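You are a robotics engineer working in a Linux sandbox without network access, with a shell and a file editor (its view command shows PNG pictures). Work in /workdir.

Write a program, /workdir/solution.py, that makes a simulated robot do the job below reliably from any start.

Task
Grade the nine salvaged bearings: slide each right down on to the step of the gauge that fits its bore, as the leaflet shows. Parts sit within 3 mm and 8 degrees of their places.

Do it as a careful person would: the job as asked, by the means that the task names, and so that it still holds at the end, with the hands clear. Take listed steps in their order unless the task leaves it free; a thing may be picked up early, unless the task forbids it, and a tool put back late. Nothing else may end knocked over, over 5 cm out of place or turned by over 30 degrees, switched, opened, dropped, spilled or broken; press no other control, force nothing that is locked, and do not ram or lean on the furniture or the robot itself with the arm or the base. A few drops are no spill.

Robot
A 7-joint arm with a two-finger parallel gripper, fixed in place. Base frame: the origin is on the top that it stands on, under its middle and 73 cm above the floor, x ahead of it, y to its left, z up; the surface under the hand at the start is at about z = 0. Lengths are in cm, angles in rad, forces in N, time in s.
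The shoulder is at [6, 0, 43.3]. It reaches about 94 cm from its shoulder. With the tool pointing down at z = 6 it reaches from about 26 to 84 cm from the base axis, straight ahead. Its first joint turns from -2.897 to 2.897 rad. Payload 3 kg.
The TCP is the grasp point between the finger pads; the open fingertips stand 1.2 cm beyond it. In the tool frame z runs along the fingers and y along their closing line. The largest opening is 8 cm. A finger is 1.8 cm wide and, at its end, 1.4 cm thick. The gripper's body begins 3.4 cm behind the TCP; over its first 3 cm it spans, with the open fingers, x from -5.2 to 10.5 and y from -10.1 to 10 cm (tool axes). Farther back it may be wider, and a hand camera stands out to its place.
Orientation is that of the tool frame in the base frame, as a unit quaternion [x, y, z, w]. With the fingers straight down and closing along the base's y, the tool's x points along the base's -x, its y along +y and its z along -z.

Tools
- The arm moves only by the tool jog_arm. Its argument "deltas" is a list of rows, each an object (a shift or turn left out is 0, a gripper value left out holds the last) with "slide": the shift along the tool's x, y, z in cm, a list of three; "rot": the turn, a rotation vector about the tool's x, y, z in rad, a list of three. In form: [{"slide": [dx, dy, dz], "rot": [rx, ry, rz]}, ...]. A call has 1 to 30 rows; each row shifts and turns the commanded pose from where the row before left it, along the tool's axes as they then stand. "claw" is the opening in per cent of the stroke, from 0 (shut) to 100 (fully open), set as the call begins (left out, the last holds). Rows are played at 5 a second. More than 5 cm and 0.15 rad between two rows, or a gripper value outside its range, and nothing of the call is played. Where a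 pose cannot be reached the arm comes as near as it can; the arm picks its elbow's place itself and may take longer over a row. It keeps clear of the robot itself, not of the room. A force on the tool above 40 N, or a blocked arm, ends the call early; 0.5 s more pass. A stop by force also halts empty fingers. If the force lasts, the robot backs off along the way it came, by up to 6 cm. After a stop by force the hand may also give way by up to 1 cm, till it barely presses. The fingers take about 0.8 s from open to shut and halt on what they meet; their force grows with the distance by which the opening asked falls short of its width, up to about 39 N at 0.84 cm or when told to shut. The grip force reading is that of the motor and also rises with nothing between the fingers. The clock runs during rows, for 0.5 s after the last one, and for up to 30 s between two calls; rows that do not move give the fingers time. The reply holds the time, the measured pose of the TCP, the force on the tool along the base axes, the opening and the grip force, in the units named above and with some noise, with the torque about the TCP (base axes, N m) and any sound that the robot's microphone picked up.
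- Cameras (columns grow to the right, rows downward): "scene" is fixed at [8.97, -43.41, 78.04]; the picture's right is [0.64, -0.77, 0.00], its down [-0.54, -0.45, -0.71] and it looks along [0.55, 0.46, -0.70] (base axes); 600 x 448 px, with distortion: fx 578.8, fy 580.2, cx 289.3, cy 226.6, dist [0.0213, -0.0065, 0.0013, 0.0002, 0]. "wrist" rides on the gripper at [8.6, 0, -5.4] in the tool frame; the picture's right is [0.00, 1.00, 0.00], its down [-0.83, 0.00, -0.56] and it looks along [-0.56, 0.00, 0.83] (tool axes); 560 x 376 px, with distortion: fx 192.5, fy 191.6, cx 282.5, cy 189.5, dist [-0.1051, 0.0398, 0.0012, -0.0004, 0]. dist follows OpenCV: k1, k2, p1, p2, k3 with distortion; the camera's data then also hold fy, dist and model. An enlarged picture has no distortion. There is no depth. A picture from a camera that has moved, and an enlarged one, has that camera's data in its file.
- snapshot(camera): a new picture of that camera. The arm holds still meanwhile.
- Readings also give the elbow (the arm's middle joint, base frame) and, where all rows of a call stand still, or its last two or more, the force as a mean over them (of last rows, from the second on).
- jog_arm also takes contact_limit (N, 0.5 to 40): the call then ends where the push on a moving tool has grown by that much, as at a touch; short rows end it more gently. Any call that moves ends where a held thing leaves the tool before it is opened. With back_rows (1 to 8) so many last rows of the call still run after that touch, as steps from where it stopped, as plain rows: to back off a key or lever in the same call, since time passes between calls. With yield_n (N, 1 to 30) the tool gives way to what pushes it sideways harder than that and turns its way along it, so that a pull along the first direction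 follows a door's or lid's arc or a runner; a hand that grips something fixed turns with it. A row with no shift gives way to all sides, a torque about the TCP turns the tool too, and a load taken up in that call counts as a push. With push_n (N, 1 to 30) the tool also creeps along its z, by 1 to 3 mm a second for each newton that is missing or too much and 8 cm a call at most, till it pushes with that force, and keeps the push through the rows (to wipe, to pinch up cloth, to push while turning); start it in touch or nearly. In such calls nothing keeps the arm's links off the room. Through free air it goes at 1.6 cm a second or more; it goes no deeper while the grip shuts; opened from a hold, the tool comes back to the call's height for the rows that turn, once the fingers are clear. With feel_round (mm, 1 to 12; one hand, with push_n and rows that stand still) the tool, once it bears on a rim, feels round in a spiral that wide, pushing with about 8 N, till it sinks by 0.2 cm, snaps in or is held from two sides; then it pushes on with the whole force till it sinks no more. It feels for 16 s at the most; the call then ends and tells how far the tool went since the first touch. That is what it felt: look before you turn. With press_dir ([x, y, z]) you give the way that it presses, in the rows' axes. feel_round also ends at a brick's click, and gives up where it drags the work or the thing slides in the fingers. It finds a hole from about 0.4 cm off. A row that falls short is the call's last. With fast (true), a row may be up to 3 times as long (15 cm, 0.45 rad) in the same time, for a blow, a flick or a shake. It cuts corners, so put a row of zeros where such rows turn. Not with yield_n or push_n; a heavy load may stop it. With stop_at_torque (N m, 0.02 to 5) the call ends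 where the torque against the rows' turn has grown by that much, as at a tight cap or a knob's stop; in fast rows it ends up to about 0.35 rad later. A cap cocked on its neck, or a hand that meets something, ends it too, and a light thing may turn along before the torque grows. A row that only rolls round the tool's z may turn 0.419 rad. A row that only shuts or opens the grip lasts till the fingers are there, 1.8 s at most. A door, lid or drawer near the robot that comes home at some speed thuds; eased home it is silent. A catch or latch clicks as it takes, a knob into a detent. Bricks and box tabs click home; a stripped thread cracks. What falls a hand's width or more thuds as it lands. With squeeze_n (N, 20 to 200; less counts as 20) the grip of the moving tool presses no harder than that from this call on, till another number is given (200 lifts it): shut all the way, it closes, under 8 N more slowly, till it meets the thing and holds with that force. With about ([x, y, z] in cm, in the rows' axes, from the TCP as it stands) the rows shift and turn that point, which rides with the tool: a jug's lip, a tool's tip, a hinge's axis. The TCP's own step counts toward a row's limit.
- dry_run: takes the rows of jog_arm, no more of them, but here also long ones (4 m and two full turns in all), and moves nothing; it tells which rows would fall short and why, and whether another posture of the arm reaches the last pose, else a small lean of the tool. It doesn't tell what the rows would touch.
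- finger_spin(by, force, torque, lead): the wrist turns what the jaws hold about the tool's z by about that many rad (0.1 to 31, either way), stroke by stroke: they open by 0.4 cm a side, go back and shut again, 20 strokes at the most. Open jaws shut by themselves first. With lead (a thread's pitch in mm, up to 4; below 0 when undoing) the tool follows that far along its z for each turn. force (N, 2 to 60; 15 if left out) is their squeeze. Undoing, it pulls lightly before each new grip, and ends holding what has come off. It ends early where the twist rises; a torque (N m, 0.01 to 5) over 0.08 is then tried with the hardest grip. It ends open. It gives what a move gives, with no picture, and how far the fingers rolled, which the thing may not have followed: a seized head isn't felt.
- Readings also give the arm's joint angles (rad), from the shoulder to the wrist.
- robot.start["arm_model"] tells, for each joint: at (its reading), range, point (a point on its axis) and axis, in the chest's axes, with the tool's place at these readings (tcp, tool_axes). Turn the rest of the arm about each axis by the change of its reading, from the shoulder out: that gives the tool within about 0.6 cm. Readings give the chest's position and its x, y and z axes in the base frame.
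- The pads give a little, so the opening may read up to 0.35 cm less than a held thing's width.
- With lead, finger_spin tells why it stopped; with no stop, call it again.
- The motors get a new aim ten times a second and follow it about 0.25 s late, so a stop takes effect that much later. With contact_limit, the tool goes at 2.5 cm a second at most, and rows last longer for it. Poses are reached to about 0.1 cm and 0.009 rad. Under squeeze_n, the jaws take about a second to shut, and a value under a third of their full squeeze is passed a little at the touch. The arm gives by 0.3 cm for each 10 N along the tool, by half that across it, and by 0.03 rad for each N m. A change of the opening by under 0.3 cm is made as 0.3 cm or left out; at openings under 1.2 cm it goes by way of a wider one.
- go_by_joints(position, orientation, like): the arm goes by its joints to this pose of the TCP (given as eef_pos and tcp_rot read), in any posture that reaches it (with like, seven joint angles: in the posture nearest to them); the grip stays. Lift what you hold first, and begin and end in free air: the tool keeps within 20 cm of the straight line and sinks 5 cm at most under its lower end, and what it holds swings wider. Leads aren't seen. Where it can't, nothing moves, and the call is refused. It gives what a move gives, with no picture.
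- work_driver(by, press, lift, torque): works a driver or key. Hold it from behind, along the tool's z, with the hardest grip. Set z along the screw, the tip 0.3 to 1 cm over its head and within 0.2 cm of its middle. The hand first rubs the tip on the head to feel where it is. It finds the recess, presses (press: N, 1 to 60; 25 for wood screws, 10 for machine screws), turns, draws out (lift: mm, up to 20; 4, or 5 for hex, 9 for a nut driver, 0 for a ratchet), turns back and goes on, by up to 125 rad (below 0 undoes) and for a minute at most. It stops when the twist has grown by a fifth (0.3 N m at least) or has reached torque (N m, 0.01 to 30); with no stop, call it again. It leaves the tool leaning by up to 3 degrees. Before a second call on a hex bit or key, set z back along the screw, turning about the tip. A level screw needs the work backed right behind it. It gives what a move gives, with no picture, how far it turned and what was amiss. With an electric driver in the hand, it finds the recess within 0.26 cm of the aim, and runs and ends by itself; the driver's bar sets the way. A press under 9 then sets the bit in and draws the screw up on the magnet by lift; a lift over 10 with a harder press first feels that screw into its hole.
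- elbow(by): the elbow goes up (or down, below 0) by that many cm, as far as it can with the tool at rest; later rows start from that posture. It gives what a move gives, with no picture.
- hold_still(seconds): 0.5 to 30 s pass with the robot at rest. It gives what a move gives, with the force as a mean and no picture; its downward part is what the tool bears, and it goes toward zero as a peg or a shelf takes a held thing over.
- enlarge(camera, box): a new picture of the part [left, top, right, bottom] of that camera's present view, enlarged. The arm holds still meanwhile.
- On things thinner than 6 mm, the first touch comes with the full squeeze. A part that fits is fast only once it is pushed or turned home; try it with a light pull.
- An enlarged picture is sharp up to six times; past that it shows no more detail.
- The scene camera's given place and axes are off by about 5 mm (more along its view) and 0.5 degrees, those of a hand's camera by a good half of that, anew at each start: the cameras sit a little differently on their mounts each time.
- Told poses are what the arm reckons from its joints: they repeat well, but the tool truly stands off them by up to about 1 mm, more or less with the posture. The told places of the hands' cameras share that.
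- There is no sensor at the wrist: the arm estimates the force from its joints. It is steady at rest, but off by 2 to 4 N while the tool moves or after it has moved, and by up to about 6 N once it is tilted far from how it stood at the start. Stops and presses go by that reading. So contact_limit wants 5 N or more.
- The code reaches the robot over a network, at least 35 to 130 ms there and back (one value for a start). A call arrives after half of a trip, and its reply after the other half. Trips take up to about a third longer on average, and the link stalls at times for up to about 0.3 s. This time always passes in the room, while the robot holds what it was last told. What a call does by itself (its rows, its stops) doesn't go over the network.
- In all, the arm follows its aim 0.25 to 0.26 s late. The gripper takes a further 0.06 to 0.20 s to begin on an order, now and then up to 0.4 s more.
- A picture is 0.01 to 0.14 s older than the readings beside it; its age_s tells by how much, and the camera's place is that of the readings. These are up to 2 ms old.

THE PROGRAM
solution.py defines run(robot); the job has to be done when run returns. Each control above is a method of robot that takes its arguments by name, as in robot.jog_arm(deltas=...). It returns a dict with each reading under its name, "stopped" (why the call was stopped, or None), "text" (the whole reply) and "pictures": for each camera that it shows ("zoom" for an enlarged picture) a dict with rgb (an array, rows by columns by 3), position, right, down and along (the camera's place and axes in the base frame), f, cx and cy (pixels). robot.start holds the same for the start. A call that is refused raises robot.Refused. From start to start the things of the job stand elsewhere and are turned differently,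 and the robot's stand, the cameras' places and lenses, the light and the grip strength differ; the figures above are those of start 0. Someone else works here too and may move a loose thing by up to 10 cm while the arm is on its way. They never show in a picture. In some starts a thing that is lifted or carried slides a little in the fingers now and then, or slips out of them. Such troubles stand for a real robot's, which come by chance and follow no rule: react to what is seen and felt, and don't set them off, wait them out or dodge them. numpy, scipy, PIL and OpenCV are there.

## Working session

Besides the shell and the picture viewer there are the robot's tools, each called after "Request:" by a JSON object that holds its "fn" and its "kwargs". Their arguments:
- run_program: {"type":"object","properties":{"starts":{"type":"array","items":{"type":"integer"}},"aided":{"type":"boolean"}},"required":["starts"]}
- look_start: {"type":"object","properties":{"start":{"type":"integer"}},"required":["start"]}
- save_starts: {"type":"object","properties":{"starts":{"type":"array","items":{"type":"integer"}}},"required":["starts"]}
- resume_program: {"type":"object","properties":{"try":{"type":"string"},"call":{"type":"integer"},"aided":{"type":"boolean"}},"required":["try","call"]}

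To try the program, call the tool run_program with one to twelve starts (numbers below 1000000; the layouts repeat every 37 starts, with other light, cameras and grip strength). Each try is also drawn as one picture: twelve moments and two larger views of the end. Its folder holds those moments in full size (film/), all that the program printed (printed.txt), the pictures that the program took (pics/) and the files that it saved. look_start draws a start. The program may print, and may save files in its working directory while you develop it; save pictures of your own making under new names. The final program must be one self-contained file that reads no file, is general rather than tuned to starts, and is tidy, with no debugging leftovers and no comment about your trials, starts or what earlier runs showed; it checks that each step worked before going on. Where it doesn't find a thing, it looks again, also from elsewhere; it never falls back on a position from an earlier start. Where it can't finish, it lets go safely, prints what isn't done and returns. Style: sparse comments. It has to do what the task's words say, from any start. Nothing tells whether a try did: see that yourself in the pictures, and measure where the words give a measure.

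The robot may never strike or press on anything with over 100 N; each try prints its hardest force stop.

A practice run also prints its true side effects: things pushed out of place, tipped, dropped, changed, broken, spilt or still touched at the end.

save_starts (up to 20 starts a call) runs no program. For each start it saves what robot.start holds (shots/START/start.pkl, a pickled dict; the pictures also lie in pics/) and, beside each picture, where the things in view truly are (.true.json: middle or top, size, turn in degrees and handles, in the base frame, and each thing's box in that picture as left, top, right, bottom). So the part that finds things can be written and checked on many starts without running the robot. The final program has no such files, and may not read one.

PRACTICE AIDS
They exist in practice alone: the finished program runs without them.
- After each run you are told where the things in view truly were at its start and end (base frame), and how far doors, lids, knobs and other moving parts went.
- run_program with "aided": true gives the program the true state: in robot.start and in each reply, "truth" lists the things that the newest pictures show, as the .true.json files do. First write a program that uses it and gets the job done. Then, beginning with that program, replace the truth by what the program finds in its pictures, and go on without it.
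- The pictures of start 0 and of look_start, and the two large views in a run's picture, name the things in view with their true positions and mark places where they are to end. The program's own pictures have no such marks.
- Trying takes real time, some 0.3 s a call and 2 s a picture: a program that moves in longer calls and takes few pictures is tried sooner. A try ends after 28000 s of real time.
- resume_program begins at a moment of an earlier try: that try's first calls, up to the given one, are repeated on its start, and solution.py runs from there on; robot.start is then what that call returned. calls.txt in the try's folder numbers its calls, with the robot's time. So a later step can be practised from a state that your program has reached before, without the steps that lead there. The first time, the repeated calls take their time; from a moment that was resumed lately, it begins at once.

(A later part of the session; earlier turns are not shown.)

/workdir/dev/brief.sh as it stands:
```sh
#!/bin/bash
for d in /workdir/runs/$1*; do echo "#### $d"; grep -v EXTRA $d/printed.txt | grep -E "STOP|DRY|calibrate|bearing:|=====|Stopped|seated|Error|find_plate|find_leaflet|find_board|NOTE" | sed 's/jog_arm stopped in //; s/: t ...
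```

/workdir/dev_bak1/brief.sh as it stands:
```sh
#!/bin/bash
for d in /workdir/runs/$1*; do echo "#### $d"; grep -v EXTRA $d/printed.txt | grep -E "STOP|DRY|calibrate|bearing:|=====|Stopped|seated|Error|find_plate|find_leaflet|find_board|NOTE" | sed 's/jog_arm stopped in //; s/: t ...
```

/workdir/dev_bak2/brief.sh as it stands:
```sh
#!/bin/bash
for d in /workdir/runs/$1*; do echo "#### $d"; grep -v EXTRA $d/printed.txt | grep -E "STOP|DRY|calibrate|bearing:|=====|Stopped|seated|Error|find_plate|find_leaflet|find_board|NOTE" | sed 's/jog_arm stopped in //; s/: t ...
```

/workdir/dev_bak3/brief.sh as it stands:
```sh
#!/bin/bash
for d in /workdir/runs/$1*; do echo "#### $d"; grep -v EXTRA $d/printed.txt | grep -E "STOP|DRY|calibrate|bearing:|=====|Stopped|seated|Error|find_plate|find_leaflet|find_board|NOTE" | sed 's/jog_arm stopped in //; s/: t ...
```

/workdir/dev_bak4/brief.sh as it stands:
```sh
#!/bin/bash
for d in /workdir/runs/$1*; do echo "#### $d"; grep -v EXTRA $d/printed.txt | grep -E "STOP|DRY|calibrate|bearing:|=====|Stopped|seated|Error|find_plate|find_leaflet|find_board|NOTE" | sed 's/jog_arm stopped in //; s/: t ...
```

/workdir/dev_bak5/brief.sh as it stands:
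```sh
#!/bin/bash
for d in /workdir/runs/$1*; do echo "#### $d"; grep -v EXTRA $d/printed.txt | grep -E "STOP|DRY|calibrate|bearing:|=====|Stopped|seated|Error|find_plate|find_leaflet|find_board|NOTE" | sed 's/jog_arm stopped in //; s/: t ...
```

Request:
{"fn": "run_program", "kwargs": {"starts": [113,114,2153,2100,2079,2186,2178,2119,1016,2144], "aided": true}}

```text
start 113: the program ran to its end; ended at 424 s after 213 calls; force stops 0; side effects: none; picture: runs/041_start113/film.png
truly, at the start (base frame, cm): large black bearing middle [82.0, 18.0, 1.9], turned 0.0 degrees; medium red bearing middle [86.7, 7.3, 1.8], turned -108.0 degrees; small blue bearing middle [41.6, -2.8, 1.7], turned -88.0 degrees; large red bearing middle [30.0, 16.1, 1.4], turned 76.0 degrees; medium blue bearing middle [41.5, 19.9, 1.8], turned 17.0 degrees; small black bearing middle [81.0, 9.0, 1.7], turned 0.0 degrees; large blue bearing middle [78.3, -5.2, 1.7], turned -138.0 degrees; medium black bearing middle [30.7, 24.0, 0.6], turned -143.0 degrees; small red bearing middle [38.1, 5.2, 1.6], turned 36.0 degrees; leaflet middle [69.7, 38.2, 13.3], turned -5.0 degrees
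truly, at the end (base frame, cm): large black bearing middle [54.5, 12.0, 4.3], turned 150.0 degrees; medium red bearing middle [54.5, 12.0, 6.2], turned 88.0 degrees; small blue bearing middle [54.5, 12.0, 8.0], turned -73.0 degrees; large red bearing middle [63.0, 12.0, 4.4], turned 150.0 degrees; medium blue bearing middle [63.0, 12.0, 6.4], turned 17.0 degrees; small black bearing middle [63.0, 12.0, 8.2], turned -165.0 degrees; large blue bearing middle [71.5, 12.0, 4.3], turned -150.0 degrees; medium black bearing middle [71.5, 12.0, 6.3], turned 157.0 degrees; small red bearing middle [71.5, 12.0, 7.9], turned 96.0 degrees; bearing gauge middle [63.0, 11.5, 5.3], turned 0.0 degrees; bearing board middle [63.0, 10.0, 0.6], turned 0.0 degrees; leaflet middle [69.7, 38.2, 13.3], turned -5.0 degrees

start 114: the program ran to its end; ended at 546 s after 256 calls; force stops 0; side effects: none; picture: runs/041_start114/film.png
truly, at the start (base frame, cm): large black bearing middle [43.3, 63.0, 1.9], turned -87.0 degrees; medium red bearing middle [54.4, 61.5, 1.8], turned 174.0 degrees; small blue bearing middle [22.5, 20.8, 1.7], turned -98.0 degrees; large red bearing middle [15.6, 22.6, 2.0], turned 45.0 degrees; medium blue bearing middle [18.0, 33.9, 1.8], turned 54.0 degrees; small black bearing middle [47.6, 50.2, 1.7], turned 137.0 degrees; large blue bearing middle [57.1, 44.9, 1.9], turned 112.0 degrees; medium black bearing middle [6.8, 24.4, 1.5], turned -19.0 degrees; small red bearing middle [21.9, 28.3, 1.6], turned 45.0 degrees; leaflet middle [12.6, 62.5, 13.3], turned 55.0 degrees; bearing gauge middle [32.9, 42.1, 5.3], turned 45.0 degrees; bearing board middle [33.9, 41.0, 0.6], turned 45.0 degrees
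truly, at the end (base frame, cm): large black bearing middle [26.5, 36.4, 4.3], turned -123.0 degrees; medium red bearing middle [26.5, 36.4, 6.2], turned 8.0 degrees; small blue bearing middle [26.5, 36.4, 8.0], turned -117.0 degrees; large red bearing middle [32.5, 42.4, 4.4], turned 105.0 degrees; medium blue bearing middle [32.5, 42.4, 6.4], turned 53.0 degrees; small black bearing middle [32.5, 42.4, 8.2], turned 137.0 degrees; large blue bearing middle [38.5, 48.4, 4.3], turned 82.0 degrees; medium black bearing middle [38.5, 48.4, 6.3], turned -10.0 degrees; small red bearing middle [38.5, 48.4, 7.9], turned 58.0 degrees; bearing gauge middle [32.9, 42.1, 5.3], turned 45.0 degrees; bearing board middle [33.9, 41.0, 0.6], turned 45.0 degrees; leaflet middle [12.6, 62.5, 13.3], turned 55.0 degrees

start 2153: the program ran to its end; ended at 422 s after 208 calls; force stops 0; side effects: none; picture: runs/041_start2153/film.png
truly, at the start (base frame, cm): large black bearing middle [43.6, 67.0, 1.9], turned 90.0 degrees; medium red bearing middle [56.6, 62.9, 1.8], turned 45.0 degrees; small blue bearing middle [31.1, 25.5, 1.7], turned 45.0 degrees; large red bearing middle [22.8, 26.2, 2.0], turned 131.0 degrees; medium blue bearing middle [21.8, 36.3, 1.8], turned 96.0 degrees; small black bearing middle [53.7, 57.1, 1.7], turned -7.0 degrees; large blue bearing middle [54.9, 48.0, 1.9], turned 66.0 degrees; medium black bearing middle [2.7, 31.3, 0.6], turned -138.0 degrees; small red bearing middle [25.4, 31.8, 1.6], turned 45.0 degrees; bearing gauge middle [36.4, 45.6, 5.3], turned 45.0 degrees; bearing board middle [37.5, 44.6, 0.6], turned 45.0 degrees
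truly, at the end (base frame, cm): large black bearing middle [30.0, 40.0, 4.3], turned -75.0 degrees; medium red bearing middle [30.0, 40.0, 6.2], turned -120.0 degrees; small blue bearing middle [30.0, 40.0, 8.0], turned 60.0 degrees; large red bearing middle [36.0, 46.0, 4.4], turned -125.0 degrees; medium blue bearing middle [36.0, 46.0, 6.4], turned 81.0 degrees; small black bearing middle [36.1, 46.0, 8.2], turned 98.0 degrees; large blue bearing middle [42.1, 51.9, 4.3], turned 108.0 degrees; medium black bearing middle [42.0, 52.0, 6.3], turned -168.0 degrees; small red bearing middle [42.1, 52.0, 7.9], turned 46.0 degrees; bearing gauge middle [36.4, 45.6, 5.3], turned 45.0 degrees; bearing board middle [37.5, 44.6, 0.6], turned 45.0 degrees; leaflet middle [15.9, 65.7, 13.3], turned 49.0 degrees

start 2100: the program ran to its end; ended at 622 s after 299 calls; force stops 0; side effects: none; picture: runs/041_start2100/film.png
truly, at the start (base frame, cm): large black bearing middle [82.0, 13.0, 1.9], turned 0.0 degrees; medium red bearing middle [89.8, 8.6, 1.8], turned 17.0 degrees; small blue bearing middle [47.2, -9.4, 1.7], turned 140.0 degrees; large red bearing middle [36.8, -0.4, 2.0], turned -10.0 degrees; medium blue bearing middle [39.4, 17.3, 1.8], turned -61.0 degrees; small black bearing middle [85.2, -1.7, 1.7], turned -89.0 degrees; large blue bearing middle [80.1, -8.9, 1.9], turned -125.0 degrees; medium black bearing middle [36.0, 11.2, 1.8], turned -105.0 degrees; small red bearing middle [47.6, 1.2, 1.6], turned 61.0 degrees; leaflet middle [55.3, 34.8, 13.3], turned -8.0 degrees; bearing gauge middle [63.0, 6.5, 5.3], turned 0.0 degrees; bearing board middle [63.0, 5.0, 0.6], turned 0.0 degrees
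truly, at the end (base frame, cm): large black bearing middle [54.5, 7.0, 4.3], turned -61.0 degrees; medium red bearing middle [54.5, 7.0, 6.2], turned -148.0 degrees; small blue bearing middle [54.5, 7.0, 8.0], turned 155.0 degrees; large red bearing middle [63.0, 7.0, 4.4], turned 50.0 degrees; medium blue bearing middle [63.0, 7.0, 6.4], turned -86.0 degrees; small black bearing middle [63.0, 7.0, 8.2], turned 105.0 degrees; large blue bearing middle [71.5, 7.0, 4.3], turned -155.0 degrees; medium black bearing middle [71.5, 7.0, 6.3], turned -165.0 degrees; small red bearing middle [71.5, 7.0, 7.9], turned 46.0 degrees; bearing gauge middle [63.0, 6.5, 5.3], turned 0.0 degrees; bearing board middle [63.0, 5.0, 0.6], turned 0.0 degrees; leaflet middle [55.3, 34.8, 13.3], turned -8.0 degrees

start 2079: the program ran to its end; ended at 433 s after 208 calls; force stops 0; side effects: none; picture: runs/041_start2079/film.png
truly, at the start (base frame, cm): large black bearing middle [43.6, 67.0, 1.9], turned 90.0 degrees; medium red bearing middle [56.6, 62.9, 1.8], turned 45.0 degrees; small blue bearing middle [31.1, 25.5, 1.7], turned 45.0 degrees; large red bearing middle [22.8, 26.2, 2.0], turned 131.0 degrees; medium blue bearing middle [21.8, 36.3, 1.8], turned 96.0 degrees; small black bearing middle [53.7, 57.1, 1.7], turned -7.0 degrees; large blue bearing middle [54.9, 48.0, 1.9], turned 66.0 degrees; medium black bearing middle [2.7, 31.3, 0.6], turned -138.0 degrees; small red bearing middle [25.4, 31.8, 1.6], turned 45.0 degrees; leaflet middle [15.9, 65.7, 13.3], turned 49.0 degrees; bearing gauge middle [36.4, 45.6, 5.3], turned 45.0 degrees
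truly, at the end (base frame, cm): large black bearing middle [30.0, 40.0, 4.3], turned -76.0 degrees; medium red bearing middle [30.0, 39.9, 6.2], turned -120.0 degrees; small blue bearing middle [30.0, 39.9, 8.0], turned 60.0 degrees; large red bearing middle [36.0, 46.0, 4.4], turned -124.0 degrees; medium blue bearing middle [36.0, 46.0, 6.4], turned 80.0 degrees; small black bearing middle [36.0, 46.0, 8.2], turned 98.0 degrees; large blue bearing middle [42.1, 52.0, 4.3], turned 108.0 degrees; medium black bearing middle [42.0, 52.0, 6.3], turned -168.0 degrees; small red bearing middle [42.0, 52.0, 7.9], turned 45.0 degrees; bearing gauge middle [36.4, 45.6, 5.3], turned 45.0 degrees; bearing board middle [37.5, 44.6, 0.6], turned 45.0 degrees; leaflet middle [15.9, 65.7, 13.3], turned 49.0 degrees

start 2186: the program ran to its end; ended at 494 s after 239 calls; force stops 0; side effects: none; picture: runs/041_start2186/film.png
truly, at the start (base frame, cm): large black bearing middle [43.3, 63.0, 1.9], turned -87.0 degrees; medium red bearing middle [54.4, 61.5, 1.8], turned 174.0 degrees; small blue bearing middle [22.5, 20.8, 1.7], turned -98.0 degrees; large red bearing middle [15.6, 22.6, 2.0], turned 45.0 degrees; medium blue bearing middle [18.0, 33.9, 1.8], turned 54.0 degrees; small black bearing middle [47.6, 50.2, 1.7], turned 137.0 degrees; large blue bearing middle [57.1, 44.9, 1.9], turned 112.0 degrees; medium black bearing middle [6.8, 24.4, 1.5], turned -19.0 degrees; small red bearing middle [21.9, 28.3, 1.6], turned 45.0 degrees
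truly, at the end (base frame, cm): large black bearing middle [26.5, 36.4, 4.3], turned 93.0 degrees; medium red bearing middle [26.5, 36.4, 6.2], turned 8.0 degrees; small blue bearing middle [26.5, 36.4, 8.0], turned -83.0 degrees; large red bearing middle [32.5, 42.4, 4.4], turned 105.0 degrees; medium blue bearing middle [32.5, 42.4, 6.4], turned 54.0 degrees; small black bearing middle [32.5, 42.4, 8.2], turned 137.0 degrees; large blue bearing middle [38.5, 48.4, 4.3], turned 82.0 degrees; medium black bearing middle [38.5, 48.4, 6.3], turned -14.0 degrees; small red bearing middle [38.5, 48.4, 7.9], turned 1.0 degrees; bearing gauge middle [32.9, 42.1, 5.3], turned 45.0 degrees; bearing board middle [33.9, 41.0, 0.6], turned 45.0 degrees; leaflet middle [12.6, 62.5, 13.3], turned 55.0 degrees

start 2178: the program ran to its end; ended at 421 s after 209 calls; force stops 0; side effects: none; picture: runs/041_start2178/film.png
truly, at the start (base frame, cm): large black bearing middle [79.6, 14.6, 1.9], turned -164.0 degrees; medium red bearing middle [85.3, 5.4, 1.8], turned 101.0 degrees; small blue bearing middle [35.0, -8.7, 1.7], turned -93.0 degrees; large red bearing middle [30.8, -2.2, 2.0], turned 4.0 degrees; medium blue bearing middle [42.0, 16.1, 1.8], turned -94.0 degrees; small black bearing middle [78.9, 3.3, 1.7], turned -117.0 degrees; large blue bearing middle [73.3, -4.7, 1.9], turned -99.0 degrees; medium black bearing middle [24.3, 19.8, 0.6], turned 101.0 degrees; small red bearing middle [37.1, 8.0, 1.6], turned -122.0 degrees; bearing gauge middle [58.0, 6.5, 5.3], turned 0.0 degrees; bearing board middle [58.0, 5.0, 0.6], turned 0.0 degrees
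truly, at the end (base frame, cm): large black bearing middle [49.5, 7.0, 4.3], turned 106.0 degrees; medium red bearing middle [49.5, 7.0, 6.2], turned -64.0 degrees; small blue bearing middle [49.5, 7.0, 8.0], turned -63.0 degrees; large red bearing middle [58.0, 7.0, 4.4], turned 95.0 degrees; medium blue bearing middle [58.0, 7.0, 6.4], turned -154.0 degrees; small black bearing middle [58.0, 7.0, 8.2], turned -28.0 degrees; large blue bearing middle [66.5, 7.0, 4.3], turned -68.0 degrees; medium black bearing middle [66.5, 7.0, 6.3], turned 146.0 degrees; small red bearing middle [66.5, 7.0, 7.9], turned -138.0 degrees; bearing gauge middle [58.0, 6.5, 5.3], turned 0.0 degrees; bearing board middle [58.0, 5.0, 0.6], turned 0.0 degrees; leaflet middle [45.0, 33.4, 13.3], turned 1.0 degrees

start 2119: the program ran to its end; ended at 410 s after 216 calls; force stops 0; side effects: none; picture: runs/041_start2119/film.png
truly, at the start (base frame, cm): large black bearing middle [81.4, 13.8, 1.9], turned 89.0 degrees; medium red bearing middle [85.5, 1.7, 1.8], turned -116.0 degrees; small blue bearing middle [38.2, -5.5, 1.7], turned -123.0 degrees; large red bearing middle [24.5, 11.2, 0.8], turned 174.0 degrees; medium blue bearing middle [39.5, 13.5, 1.8], turned 0.0 degrees; small black bearing middle [75.4, -0.7, 1.7], turned -147.0 degrees; large blue bearing middle [79.7, -8.4, 1.9], turned 107.0 degrees; medium black bearing middle [32.3, 15.9, 1.8], turned 118.0 degrees; small red bearing middle [33.8, 2.1, 1.6], turned -56.0 degrees; bearing gauge middle [58.0, 6.5, 5.3], turned 0.0 degrees; bearing board middle [58.0, 5.0, 0.6], turned 0.0 degrees; leaflet middle [60.5, 36.8, 13.3], turned 14.0 degrees
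truly, at the end (base frame, cm): large black bearing middle [49.5, 7.0, 4.3], turned 58.0 degrees; medium red bearing middle [49.5, 7.0, 6.2], turned 79.0 degrees; small blue bearing middle [49.5, 6.9, 8.0], turned -93.0 degrees; large red bearing middle [58.0, 7.0, 4.4], turned -141.0 degrees; medium blue bearing middle [58.0, 7.0, 6.4], turned 12.0 degrees; small black bearing middle [58.0, 7.0, 8.2], turned -72.0 degrees; large blue bearing middle [66.5, 7.0, 4.3], turned 62.0 degrees; medium black bearing middle [66.5, 6.9, 6.3], turned 88.0 degrees; small red bearing middle [66.5, 7.0, 7.9], turned -56.0 degrees; bearing gauge middle [58.0, 6.5, 5.3], turned 0.0 degrees; bearing board middle [58.0, 5.0, 0.6], turned 0.0 degrees; leaflet middle [60.5, 36.8, 13.3], turned 14.0 degrees

start 1016: the program ran to its end; ended at 444 s after 218 calls; force stops 0; side effects: none; picture: runs/041_start1016/film.png
truly, at the start (base frame, cm): large black bearing middle [14.5, 65.9, 1.9], turned 23.0 degrees; medium red bearing middle [30.1, 74.6, 1.8], turned 177.0 degrees; small blue bearing middle [40.1, 32.5, 1.4], turned 164.0 degrees; large red bearing middle [29.8, 20.9, 2.0], turned -115.0 degrees; medium blue bearing middle [13.9, 30.3, 1.8], turned -94.0 degrees; small black bearing middle [30.1, 66.0, 1.7], turned -69.0 degrees; large blue bearing middle [38.0, 71.5, 1.9], turned -13.0 degrees; medium black bearing middle [21.9, 26.3, 1.8], turned -24.0 degrees; small red bearing middle [33.8, 29.6, 1.6], turned 21.0 degrees; bearing gauge middle [23.5, 48.0, 5.3], turned 90.0 degrees; bearing board middle [25.0, 48.0, 0.6], turned 90.0 degrees
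truly, at the end (base frame, cm): large black bearing middle [23.0, 39.5, 4.3], turned 53.0 degrees; medium red bearing middle [23.0, 39.5, 6.2], turned -64.0 degrees; small blue bearing middle [23.0, 39.5, 8.0], turned 61.0 degrees; large red bearing middle [23.0, 48.0, 4.4], turned -159.0 degrees; medium blue bearing middle [23.0, 48.0, 6.4], turned -78.0 degrees; small black bearing middle [23.0, 48.0, 8.2], turned 6.0 degrees; large blue bearing middle [23.0, 56.5, 4.3], turned 44.0 degrees; medium black bearing middle [23.0, 56.5, 6.3], turned -8.0 degrees; small red bearing middle [23.0, 56.5, 7.9], turned 51.0 degrees; bearing gauge middle [23.5, 48.0, 5.3], turned 90.0 degrees; bearing board middle [25.0, 48.0, 0.6], turned 90.0 degrees; leaflet middle [-3.0, 43.7, 13.3], turned 96.0 degrees

start 2144: the program ran to its end; ended at 395 s after 211 calls; force stops 0; side effects: none; picture: runs/041_start2144/film.png
truly, at the start (base frame, cm): large black bearing middle [64.3, 41.5, 1.9], turned 128.0 degrees; medium red bearing middle [74.2, 38.5, 1.4], turned -15.0 degrees; small blue bearing middle [47.8, -4.8, 1.7], turned -29.0 degrees; large red bearing middle [34.0, -5.4, 2.0], turned -18.0 degrees; medium blue bearing middle [35.0, 6.0, 1.8], turned -135.0 degrees; small black bearing middle [64.1, 31.3, 1.7], turned 46.0 degrees; large blue bearing middle [73.3, 22.0, 1.9], turned 173.0 degrees; medium black bearing middle [27.6, 7.3, 1.8], turned -93.0 degrees; small red bearing middle [41.1, 5.0, 1.6], turned -102.0 degrees; bearing gauge middle [50.6, 17.3, 5.3], turned 45.0 degrees; bearing board middle [51.6, 16.3, 0.6], turned 45.0 degrees; leaflet middle [32.9, 41.2, 13.3], turned 55.0 degrees
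truly, at the end (base frame, cm): large black bearing middle [44.2, 11.7, 4.3], turned 146.0 degrees; medium red bearing middle [44.2, 11.7, 6.2], turned 152.0 degrees; small blue bearing middle [44.2, 11.7, 8.0], turned -15.0 degrees; large red bearing middle [50.2, 17.7, 4.4], turned -48.0 degrees; medium blue bearing middle [50.2, 17.7, 6.4], turned -105.0 degrees; small black bearing middle [50.2, 17.7, 8.2], turned 46.0 degrees; large blue bearing middle [56.2, 23.7, 4.3], turned -97.0 degrees; medium black bearing middle [56.2, 23.7, 6.3], turned -78.0 degrees; small red bearing middle [56.2, 23.7, 7.9], turned 63.0 degrees; bearing gauge middle [50.6, 17.3, 5.3], turned 45.0 degrees; bearing board middle [51.6, 16.3, 0.6], turned 45.0 degrees; leaflet middle [32.9, 41.2, 13.3], turned 55.0 degrees
```

```bash
cd /workdir/dev; ./brief.sh 041 | grep -v "True \[" | grep -vE "find_plate|find_board|find_leaflet|calibrate" | head -80; awk '/======== medium blue/{f=1} f{print} /======== medium black/{exit}' ../runs/041_start114/printed.txt | cut -c1-200
```

```text
#### /workdir/runs/041_start1016
large blue bearing: the fingers did not close on it
All nine bearings are seated.
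#### /workdir/runs/041_start113
All nine bearings are seated.
#### /workdir/runs/041_start114
medium black bearing: it has to be laid flat first
small blue bearing: the fingers did not close on it
    STOP row 3: the held thing left the tool; the commanded pose is now the measured one [27.05, 34.95, 14.26] [-0.6, 0.0, 0.1] 0.0
small red bearing: it slipped out of the fingers
All nine bearings are seated.
#### /workdir/runs/041_start2079
All nine bearings are seated.
#### /workdir/runs/041_start2100
    STOP row 5 [82.07, 13.05, 4.01] [1.0, 1.6, 1.7] 6.59
large black bearing: the fingers touched something
    STOP row 5: the held thing left the tool; the commanded pose is now the measured one [45.51, 3.74, 12.24] [-1.2, -3.0, 0.2] 0.86
large red bearing: it slipped out of the fingers
    STOP row 4: the held thing left the tool; the commanded pose is now the measured one [39.5, 17.39, 8.39] [-0.5, -0.6, -0.2] 0.85
medium blue bearing: it slipped out of the fingers
    STOP row 5: the held thing left the tool; the commanded pose is now the measured one [47.38, 1.21, 10.56] [0.3, 0.5, -0.7] 0.0
small red bearing: it slipped out of the fingers
All nine bearings are seated.
#### /workdir/runs/041_start2119
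small blue bearing: the fingers did not close on it
All nine bearings are seated.
#### /workdir/runs/041_start2144
All nine bearings are seated.
#### /workdir/runs/041_start2153
All nine bearings are seated.
#### /workdir/runs/041_start2178
All nine bearings are seated.
#### /workdir/runs/041_start2186
medium black bearing: it has to be laid flat first
All nine bearings are seated.
  [ 593 10.5] grade: ======== medium blue True [32.5, 42.4, 6.4]
  [ 655 26.7] go: cost 4.3 opt [75.  45.   0.   0.  -7.5] at [ 6.34 24.52 10.22] q [1.42 0.44 0.08 2.6  0.02 0.9  0.24] plan-q [-0.09  0.    0.07  0.   -0.05 -0.    0.04]
  [ 659 1.4] find_rings: #43 doubt
        medium black 0.80 c [ 6.77 24.28  1.53] tilt 39.7 ERR [-0.03 -0.12  0.03]/40
        small black 0.51 c [ 6.17 23.76  4.51] tilt 26.7 ERR [-41.43 -26.44   2.81]/0
medium black bearing: it has to be laid flat first
  [ 702 0.7] go: cost 0.4 opt [30.  0.] at [41.58 32.81  9.77] q [ 0.88  0.84 -0.2   1.74  0.27  1.36 -0.01] plan-q [ 0.2   0.01 -0.22  0.    0.16  0.02 -0.11]
  [ 714 0.5] go: cost 0.5 opt [45. 35.  3.] at [42.25 35.04 19.56] q [ 0.99  0.58 -0.23  1.87  0.11  1.32 -0.09] plan-q [ 0.21  0.01 -0.23  0.    0.12  0.   -0.08]
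  [ 720 3.9] find_rings: #44 doubt
        medium black 0.74 c [38.6  31.08  1.8 ] tilt 1.9 ERR [-0.1  -0.12  0.  ]/0
  [ 739 3.3] go: cost 0.5 opt [15. 35.  0.  0.] at [38.59 31.12 10.68] q [ 0.9   0.64 -0.21  2.08  0.42  1.05  0.1 ] plan-q [ 0.26  0.02 -0.25 -0.01  0.17  0.05 -0.12]
  [ 742 1.2] find_rings: #45 doubt
        medium black 0.83 c [38.57 31.17  1.88] tilt 1.9 ERR [-0.13 -0.03  0.08]/0
  [ 761 0.7] find_rings: #46 doubt
        medium black 0.91 c [38.58 31.21  9.63] tilt 0.6 ERR [-0.02  0.11  0.03]/0
  [ 761 0.7] measure_held: top [-0.24  0.05  0.37] pitch 34.7 roll 0.3 w 3.42
  [ 767 0.4] go: cost 0.3 opt [60.  0.] at [40.6  51.77 12.66] q [ 1.07  1.05 -0.12  1.19  0.07  1.51 -0.09] plan-q [ 0.07  0.   -0.11  0.01  0.09 -0.   -0.05]
  [ 769 0.2] locate_post: #47 post 2 shift [-0.03  0.08  0.05] score 0.72
  [ 776 1.0] find_rings: #48 doubt
        medium black 0.91 c [38.44 48.35 10.47] tilt 0.1 ERR [-0.06  0.05  0.07]/0
  [ 776 1.1] measure_held: top [-0.23  0.05  0.36] pitch 34.6 roll 0.4 w 3.42
  [ 801 1.0] find_rings: #49 doubt
        medium black 0.85 c [38.43 48.43  6.31] tilt 0.2 ERR [-0.07  0.03  0.01]/0
  [ 801 48.8] grade: ======== medium black True [38.5, 48.4, 6.3]
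```

```bash
cd /workdir/dev && cat build.sh && ./build.sh && wc /workdir/solution.py && python -m pyflakes /workdir/solution.py; grep -n "open(\|imwrite\|pickle\|truth\|DEBUG" /workdir/solution.py
```

```text
#!/bin/bash
cd /workdir/dev
python3 - "$@" <<'P'
import sys
parts=[open(f).read().strip('\n') for f in ('p1_base.py','p2_vision.py','p3_world.py','p4_plan.py','p5_job.py')]
s='\n\n\n'.join(parts)+'\n'
if 'debug' in sys.argv: s+=open('debug.py').read()
for a in sys.argv[1:]:
    if a.endswith('.py'): s+=open(a).read()
open('../solution.py','w').write(s); compile(s,'solution.py','exec'); print(s.count('\n'),'lines')
P
1391 lines
 1391  7876 67198 /workdir/solution.py
python3.13: No module named pyflakes
```

```bash
cd /workdir && sed -n 1,420p solution.py
```

```text
"""Grade nine bearings on the stepped gauge: large ones first, then medium, then small."""
import heapq
from collections import namedtuple
from contextlib import suppress
from functools import cache, partial
from itertools import islice, product

import cv2
import numpy as np
from scipy.optimize import least_squares
from scipy.spatial.transform import Rotation

Kind = namedtuple('Kind', 'name colour post step bore outer width')
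Ring = namedtuple('Ring', 'kind top normal score')
Pose = namedtuple('Pose', 'position axes')
Plan = namedtuple('Plan', 'cost option joints poses')

# In the leaflet's order; bore and outer are radii (cm).
KINDS = [
    Kind('large black', 'black', 0, 1, 1.50, 2.75, 1.3),
    Kind('large red', 'red', 1, 1, 1.25, 2.60, 1.5),
    Kind('large blue', 'blue', 2, 1, 1.10, 2.50, 1.4),
    Kind('medium red', 'red', 0, 2, 1.00, 2.10, 1.2),
    Kind('medium blue', 'blue', 1, 2, 0.85, 2.00, 1.2),
    Kind('medium black', 'black', 2, 2, 0.75, 1.75, 1.1),
    Kind('small blue', 'blue', 0, 3, 0.60, 1.60, 1.0),
    Kind('small black', 'black', 1, 3, 0.50, 1.50, 0.9),
    Kind('small red', 'red', 2, 3, 0.40, 1.20, 0.8),
]
BOARD = np.array([30.5, 14.5, 1.2])  # half length, half width, top
PLATE = np.array([12.5, 5.0, 2.8])
POST_PLACES = np.array([[-8.5, 0.5, 0], [0, 0.5, 0], [8.5, 0.5, 0]])
# For each post: the collar, then its three steps.
STEP_TOPS = np.array([[3.6, 5.6, 7.5, 9.2], [3.6, 5.8, 7.7, 9.3], [3.6, 5.7, 7.5, 9.0]])
STEP_RADII = np.array([[1.8, 1.5, 1.0, 0.6], [1.55, 1.25, 0.85, 0.5], [1.4, 1.1, 0.75, 0.4]]) - 0.018
CHAMFER = 0.12
LEAFLET_FACE = np.array([[-21, -9.65, 0], [21, -9.65, 0], [21, 5.4, 26.5], [-21, 5.4, 26.5]])

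UP = np.array([0.0, 0.0, 1.0])
TOOL_DOWN = np.diag([-1.0, 1.0, -1.0])
# The wrist camera in the tool frame; the columns are its right, down and along.
CAMERA = Pose(np.array([8.62, 0, -5.4]), np.array([[0, -0.8269, -0.5623], [1, 0, 0], [0, -0.5623, 0.8269]]))

TOUCH = 10  # N
# Side to look at the gauge from (rad), and distance.
CALIBRATION_VIEWS = [(-1.57, 30), (-1.57, 16), (1.57, 16), (2.3, 23), (-0.9, 21), (1.0, 26), (-2.3, 19)]
# Offsets from the post's axis for the successive attempts to enter a step.
NUDGES = 0.08 * np.array([[0, 0, 0], [0, 0, 0], [-1, 0, 0], [1, 0, 0], [0, 1, 0], [0, -1, 0]])
SURE = 0.7  # score of a bearing that is seen well


class Retry(Exception):
    """A step did not work; look again and start it over."""


class Lost(Retry):
    """A bearing is nowhere to be seen."""


class Moved(Retry):
    """The gauge is not where it was measured."""


def unit(v):
    return v / np.maximum(np.linalg.norm(v, axis=-1, keepdims=True), 1e-9)


def turn(vector):
    return Rotation.from_rotvec(vector).as_matrix()


def rotvec(matrix):
    return Rotation.from_matrix(matrix).as_rotvec()


def angle(a, b):
    return np.arccos(np.clip((unit(a) * unit(b)).sum(-1), -1, 1))


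def tip_to(normal):
    """The smallest rotation that takes the z axis to the normal."""
    half = unit(normal + UP + [1e-7, 0, 0])
    return (2 * half[..., None] * half[..., None, :] - np.eye(3)) * [-1, -1, 1]


def hand_axes(heading, pitch):
    """Tool axes: pointing down, leant by pitch so that the camera rises, then turned about the vertical."""
    return turn(np.multiply.outer(heading, UP)) @ turn(np.multiply.outer(pitch, [0, 1, 0])) @ TOOL_DOWN


def heading_of(axes):
    return np.arctan2(-axes[..., 0, 1], axes[..., 1, 1])


def shifted(pose, shift):
    return Pose(pose.position + shift, pose.axes)


def middle_of(ring):
    return ring.top - ring.kind.width / 2 * ring.normal


def ring_in_base(ring, tool):
    return ring._replace(top=tool.position + tool.axes @ ring.top, normal=tool.axes @ ring.normal)


def ring_in_tool(ring, tool):
    return ring._replace(top=(ring.top - tool.position) @ tool.axes, normal=ring.normal @ tool.axes)


def placed(pose, points):
    """Points of a thing that stands at pose = (x, y, yaw), in the base frame."""
    return np.asarray(points, float) @ turn(pose[2] * UP).T + [pose[0], pose[1], 0]


def local(pose, points):
    return (points - [pose[0], pose[1], 0]) @ turn(pose[2] * UP)


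def spokes(count):
    a = np.linspace(0, 2 * np.pi, count, endpoint=False)
    return np.stack([np.cos(a), np.sin(a), 0 * a], 1)


def grid(*axes):
    return np.stack(np.meshgrid(*axes, indexing='ij'), -1).reshape(-1, len(axes))


def span(half, step):
    n = int(round(half / step))
    return np.arange(-n, n + 1) * step


def colour_cast(rgb):
    """The tint of the gripper's white body, which fills the bottom of the wrist camera's picture."""
    white = np.median(np.asarray(rgb)[-10:, 180:-180], axis=(0, 1)) + 1
    return white / white[1]


class Picture:
    def __init__(self, data, mount=np.zeros(6), offset=0, cast=1):
        self.data = data
        self.rgb = cv2.GaussianBlur((np.asarray(data['rgb']) / cast).astype(np.float32), (0, 0), 0.8)
        self.size = np.array(self.rgb.shape[1::-1])
        self.focal = np.array([data['f'], data.get('fy', data['f'])])
        self.centre = np.array([data['cx'], data['cy']])
        self.told_position = np.array(data['position'], float) - offset
        self.told_axes = turn(rotvec(np.stack([data['right'], data['down'], data['along']], 1)))
        self.remount(mount)

    def remount(self, mount):
        self.position = self.told_position + self.told_axes @ mount[:3]
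        self.axes = self.told_axes @ turn(mount[3:])

    def tool(self):
        axes = self.told_axes @ CAMERA.axes.T
        return Pose(self.told_position - axes @ CAMERA.position, axes)

    def project(self, points):
        rays = (points - self.position) @ self.axes
        xy = np.clip(rays[..., :2] / np.maximum(rays[..., 2:], 1e-6), -9, 9)
        if self.data.get('dist') is not None:
            k1, k2, p1, p2, k3 = self.data['dist']
            x, y = xy[..., 0], xy[..., 1]
            r = x * x + y * y
            gain = 1 + r * (k1 + r * (k2 + r * k3))
            xy = np.stack([x * gain + 2 * p1 * x * y + p2 * (r + 2 * x * x),
                           y * gain + 2 * p2 * x * y + p1 * (r + 2 * y * y)], -1)
        return xy * self.focal + self.centre

    def shows(self, pixels, border=3):
        return ((pixels >= border) & (pixels < self.size - 1 - border)).all(-1)

    def scale(self, point):
        return self.focal[0] / np.maximum((point - self.position) @ self.axes[:, 2], 1.0)

    def sample(self, pixels, image=None):
        pixels = pixels.astype(np.float32)
        return cv2.remap(self.rgb if image is None else image, pixels[..., 0], pixels[..., 1],
                         cv2.INTER_LINEAR, borderMode=cv2.BORDER_REPLICATE)

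    def across(self, points, tangents):
        pixels = self.project(points)
        along = unit(self.project(points + 0.01 * tangents) - pixels)
        return pixels, along[..., ::-1] * [1, -1]

    def edges(self, pixels, normals, reach):
        """Offset and strength of the best edge within reach along each normal."""
        steps = span(reach + 1, 0.5)
        line = self.sample(pixels[:, None] + steps[:, None] * normals[:, None])
        slope = np.linalg.norm(line[:, 2:] - line[:, :-2], axis=2)
        left, mid, right = slope[:, :-2], slope[:, 1:-1], slope[:, 2:]
        steps = steps[2:-2]
        merit = np.sqrt(mid) * ((mid >= left) & (mid > right)) * np.exp(-(steps / reach) ** 2)
        best = np.arange(len(pixels)), merit.argmax(1)
        bend = np.minimum(left[best] - 2 * mid[best] + right[best], -1e-6)
        offset = steps[best[1]] + np.clip(0.25 * (left[best] - right[best]) / bend, -0.5, 0.5)
        return offset, mid[best] * (merit[best] > 0) * self.shows(pixels)

    def edge_match(self, pixels, normals, width):
        """How well each row of points lies on edges, from 0 to 1."""
        step = self.sample(pixels + width * normals) - self.sample(pixels - width * normals)
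        return (np.sqrt(np.minimum(np.linalg.norm(step, axis=-1) / 80, 1)) * self.shows(pixels)).mean(-1)


def fit_edges(picture, model, guess, reaches, stiffness):
    """Fit parameters to the picture's edges. model(x) gives points and their tangents; the stiffness pulls x to 0."""
    x = np.array(guess, float)
    for reach in reaches:
        pixels, normals = picture.across(*model(x))
        offset, strength = picture.edges(pixels, normals, reach)
        moved = np.array([picture.project(model(x + d)[0]) for d in 1e-4 * np.eye(len(x))])
        effect = ((moved - pixels) * normals).sum(2) / 1e-4
        weight = 1.0 * (strength > 3.5)
        for _ in range(6):
            step = np.linalg.solve(effect * weight @ effect.T + stiffness, effect @ (weight * offset) - stiffness @ x)
            weight = (strength > 3.5) / np.hypot(1, (offset - step @ effect) / 0.4)
        x += step
    return x


def on_edges(picture, points, tangents):
    pixels, normals = picture.across(points, tangents)
    offset, strength = picture.edges(pixels, normals, 2.5)
    return (strength > 3.5) * np.exp(-(offset / 0.9) ** 2)


def outline_pairs(corners, margin, count):
    """Points just inside and just outside a rectangle's sides."""
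    inside, outside = [], []
    for i in range(4):
        a, b, c = corners[i], corners[(i + 1) % 4], corners[(i + 2) % 4]
        line = a + np.linspace(0.1, 0.9, count)[:, None] * (b - a)
        inside.append(line + margin * unit(c - b))
        outside.append(line - margin * unit(c - b))
    return np.concatenate(inside), np.concatenate(outside)


def rectangle(size):
    return size * np.array([[-1, -1, 1], [1, -1, 1], [1, 1, 1], [-1, 1, 1]])


def outline_scores(pictures, corners, contrast, poses, margin, count):
    points = np.concatenate(outline_pairs(corners, margin, count))
    scores = []
    for chunk in np.array_split(poses, len(poses) // 4000 + 1):
        world = points @ turn(chunk[:, 2:] * UP).transpose(0, 2, 1) + (chunk * [1, 1, 0])[:, None]
        total, seen = 0, 0
        for picture in pictures:
            pixels = picture.project(world)
            inside, outside = np.split(np.log(picture.sample(pixels) + 5), 2, axis=1)
            valid = np.logical_and(*np.split(picture.shows(pixels), 2, axis=1))
            total = total + np.tanh(contrast(inside - outside)) * valid
            seen = seen + valid
        scores.append((total / np.maximum(seen, 1)).mean(1))
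    return np.concatenate(scores)


def fit_outline(pictures, corners, contrast, poses, step, finest):
    """The pose of a flat rectangle, refined from the best of these, and its score."""
    scores = partial(outline_scores, pictures, corners, contrast)
    moves = grid(*[span(3, 1)] * 3) / [1, 1, np.abs(corners[:, 0]).max()]
    best = poses[scores(poses, step, 8).argsort()[-5:]]
    while step > finest:
        step /= 2
        best = np.array([tries[scores(tries, 1.5 * step, 16).argmax()] for tries in best[:, None] + step * moves])
    return max(zip(best, scores(best, 1.0, 16)), key=lambda fit: fit[1])


def green_on_orange(change):
    return np.minimum((change[..., 1] - change[..., 0]) / 0.2, -change[..., 0] / 0.3)


def orange_on_wood(change):
    return (change[..., 0] + change[..., 1] - change[..., 2]) / 0.4


def white_on_room(change):
    return np.minimum(change[..., 2], change[..., 1]) / 0.6


def find_plate(picture):
    poses = grid(span(90, 2), span(90, 2), np.radians(np.arange(0, 180, 10)))
    poses = poses[picture.shows(picture.project(poses * [1, 1, 0] + PLATE[2] * UP))]
    poses = poses[np.abs(np.hypot(poses[:, 0], poses[:, 1]) - 55) < 35]
    if not len(poses):
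        return None, 0.0
    return fit_outline([picture], rectangle(PLATE), green_on_orange, poses, 2.0, 0.2)


def find_leaflet(pictures, gauge):
    beside = grid(span(22, 2), np.arange(18, 44, 2.0), np.radians(span(30, 5)))
    poses = np.c_[placed(gauge, beside * [1, 1, 0])[:, :2], beside[:, 2] + gauge[2]]
    return fit_outline(pictures, LEAFLET_FACE, white_on_room, poses, 2.0, 0.15)


def find_board(pictures, gauge):
    poses = gauge + grid(span(10, 1), span(10, 1), np.radians(span(10, 2)))
    return fit_outline(pictures, rectangle(BOARD), orange_on_wood, poses, 1.0, 0.1)


def post_edges(post, foot, camera, load=0):
    """The chamfers' circles that the camera can see with so many bearings on the post, relative to its foot."""
    out = spokes(40)
    radii, tops = STEP_RADII[post], STEP_TOPS[post]
    eye = camera - foot
    points, tangents = [], []
    for step in range(max(load, 1), 4):
        flat = out * (radii[step] - CHAMFER) + tops[step] * UP
        rim = out * radii[step] + (tops[step] - CHAMFER) * UP
        facing = (unit(out + UP) * unit(eye - rim)).sum(1)
        for circle, seen in (flat, np.abs(facing - 0.1) > 0.15), (rim, facing > 0.25):
            for above in range(step + 1, 4):
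                for z in np.linspace(tops[above - 1], tops[above], 6):
                    crossing = circle + (eye - circle) * ((z - circle[0, 2]) / (eye[2] - circle[0, 2]))
                    seen = seen & (np.linalg.norm(crossing[:, :2], axis=1) > radii[above] + 0.03)
            points.append(circle[seen])
            tangents.append(np.cross(UP, out)[seen])
    return np.concatenate(points), np.concatenate(tangents)


def locate_post(picture, post, load, foot, search, depth):
    """The post's foot and the fit's score. It is sought so far across and along the line of sight."""
    points, tangents = post_edges(post, foot, picture.position, load)
    normals = picture.across(points + foot, tangents)[1]
    sight = tip_to(unit(picture.position - foot - 7 * UP))
    pixel = 1 / picture.scale(foot + 7 * UP)
    shifts = grid(span(search, 2 * pixel), span(search, 2 * pixel), span(depth, 0.3)) @ sight.T
    scores = [picture.edge_match(picture.project(points + foot + chunk[:, None]), normals, 1.2)
              for chunk in np.array_split(shifts, len(shifts) // 4000 + 1)]
    start = foot + shifts[np.concatenate(scores).argmax()]
    points, tangents = post_edges(post, start, picture.position, load)
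    stiffness = sight * [0.01, 0.01, (0.03 + depth) ** -3] @ sight.T
    found = foot + fit_edges(picture, lambda x: (points + foot + x, tangents), start - foot, (3, 2, 2), stiffness)
    return found, on_edges(picture, points + found, tangents).mean()


def calibrate(sightings, gauge):
    """From (picture, post, foot) sightings: the camera's mounting error, the gauge's pose and each misfit in cm."""
    seen = []
    for picture, post, foot in sightings:
        points = post_edges(post, foot, picture.position)[0][::6]
        seen.append((points, picture.project(points + foot), picture.scale(foot + 7.5 * UP)))

    def misfits(x):
        for (picture, post, _), (points, pixels, scale) in zip(sightings, seen):
            picture.remount(x[:6])
            miss = picture.project(points + placed(x[6:], POST_PLACES[post])) - pixels
            yield miss.ravel() / scale / np.sqrt(len(points))

    def residuals(x):
        return np.concatenate([*misfits(x), 0.025 * x[:3] / 0.3, 0.025 * x[3:6] / 0.006])

    x = least_squares(residuals, np.r_[np.zeros(6), gauge], x_scale='jac').x
    return x[:6], x[6:], np.array([np.linalg.norm(misfit) for misfit in misfits(x)])


def face_radii(kind):
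    """Edges on a bearing's face: the outer rim, the seal's two borders and the bore's rim."""
    race = 0.207 * (kind.outer - kind.bore)
    return np.array([kind.outer - 0.06, kind.outer - race, kind.bore + race, kind.bore + 0.06])


def face_edges(kind, top, normal, count=48):
    frame = np.swapaxes(tip_to(normal), -1, -2)
    out = spokes(count)
    points = (face_radii(kind)[:, None, None] * out).reshape(-1, 3)
    return top[..., None, :] + points @ frame, np.tile(out[:, [1, 0, 2]] * [-1, 1, 0], (4, 1)) @ frame


def has_colour(picture, kind, tops, normals):
    band = face_radii(kind)[1:3].mean() * spokes(24) @ tip_to(normals).transpose(0, 2, 1)
    red, green, blue = np.log(picture.sample(picture.project(tops[:, None] + band)) + 5).transpose(2, 0, 1)
    colours = np.select([np.median(red - green, 1) > 0.28, np.median(blue - green, 1) > 0.23], ['red', 'blue'], 'black')
    return colours == kind.colour


def fit_ring(picture, guess, reaches):
    kind, frame = guess.kind, tip_to(guess.normal)

    def pose(x):
        return guess.top + x[:3], unit(frame @ [x[3], x[4], 1])

    stiffness = np.diag([1, 1, 1, 20, 20])
    top, normal = pose(fit_edges(picture, lambda x: face_edges(kind, *pose(x)), np.zeros(5), reaches, stiffness))
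    rim, outer, inner, bore = on_edges(picture, *face_edges(kind, top, normal)).reshape(4, -1).mean(1)
    valid = angle(normal, picture.position - top) < 1.2 and has_colour(picture, kind, top[None], normal[None])[0]
    return Ring(kind, top, normal, valid * (0.7 * np.sqrt(outer * inner) + 0.3 * np.sqrt(rim * bore)))


def wall_match(picture, ring):
    """How much of the ring's lower rim shows where it should; this tells a lean from its mirror image."""
    out = spokes(48) @ tip_to(ring.normal).T
    rim = ring.top - (ring.kind.width - 0.06) * ring.normal + ring.kind.outer * out
    facing = (out * unit(picture.position - rim)).sum(1) > 0.15
    return 2 * (on_edges(picture, rim, np.cross(ring.normal, out)) * facing).mean()


def find_ellipses(picture):
    """Ellipses along the zero crossings of band-passed brightness and colour."""
    red, green, blue = np.log(picture.rgb + 12).transpose(2, 0, 1)
    found = []
    for channel in green, red - green, blue - red:
        for fine, wide in (0.6, 2.5), (1.2, 7.0):
            band = cv2.GaussianBlur(channel, (0, 0), fine) - cv2.GaussianBlur(channel, (0, 0), wide)
            for level in -0.04, 0.04:
                contours = cv2.findContours((band > level).astype(np.uint8), cv2.RETR_LIST, cv2.CHAIN_APPROX_NONE)[0]
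                for contour in contours:
                    n = len(contour)
                    if n < 28:
                        continue
                    pieces = [(0, n)] + [(i * n // 6, n // 2) for i in range(6) if n >= 80]
                    pieces += [(i * n // 8, n // 4) for i in range(8) if n >= 200]
                    for first, length in pieces:
                        arc = np.roll(contour[:, 0], -first, 0)[:length].astype(np.float32)
                        (x, y), (a, b), tilt = cv2.fitEllipse(arc)
                        if not 8 < max(a, b) < min(picture.size[0], min(a, b) / 0.33) or length < 0.6 * (a + b):
                            continue
                        cos, sin = np.cos(np.radians(tilt)), np.sin(np.radians(tilt))
                        axes = np.array([[cos, -sin], [sin, cos]])
```

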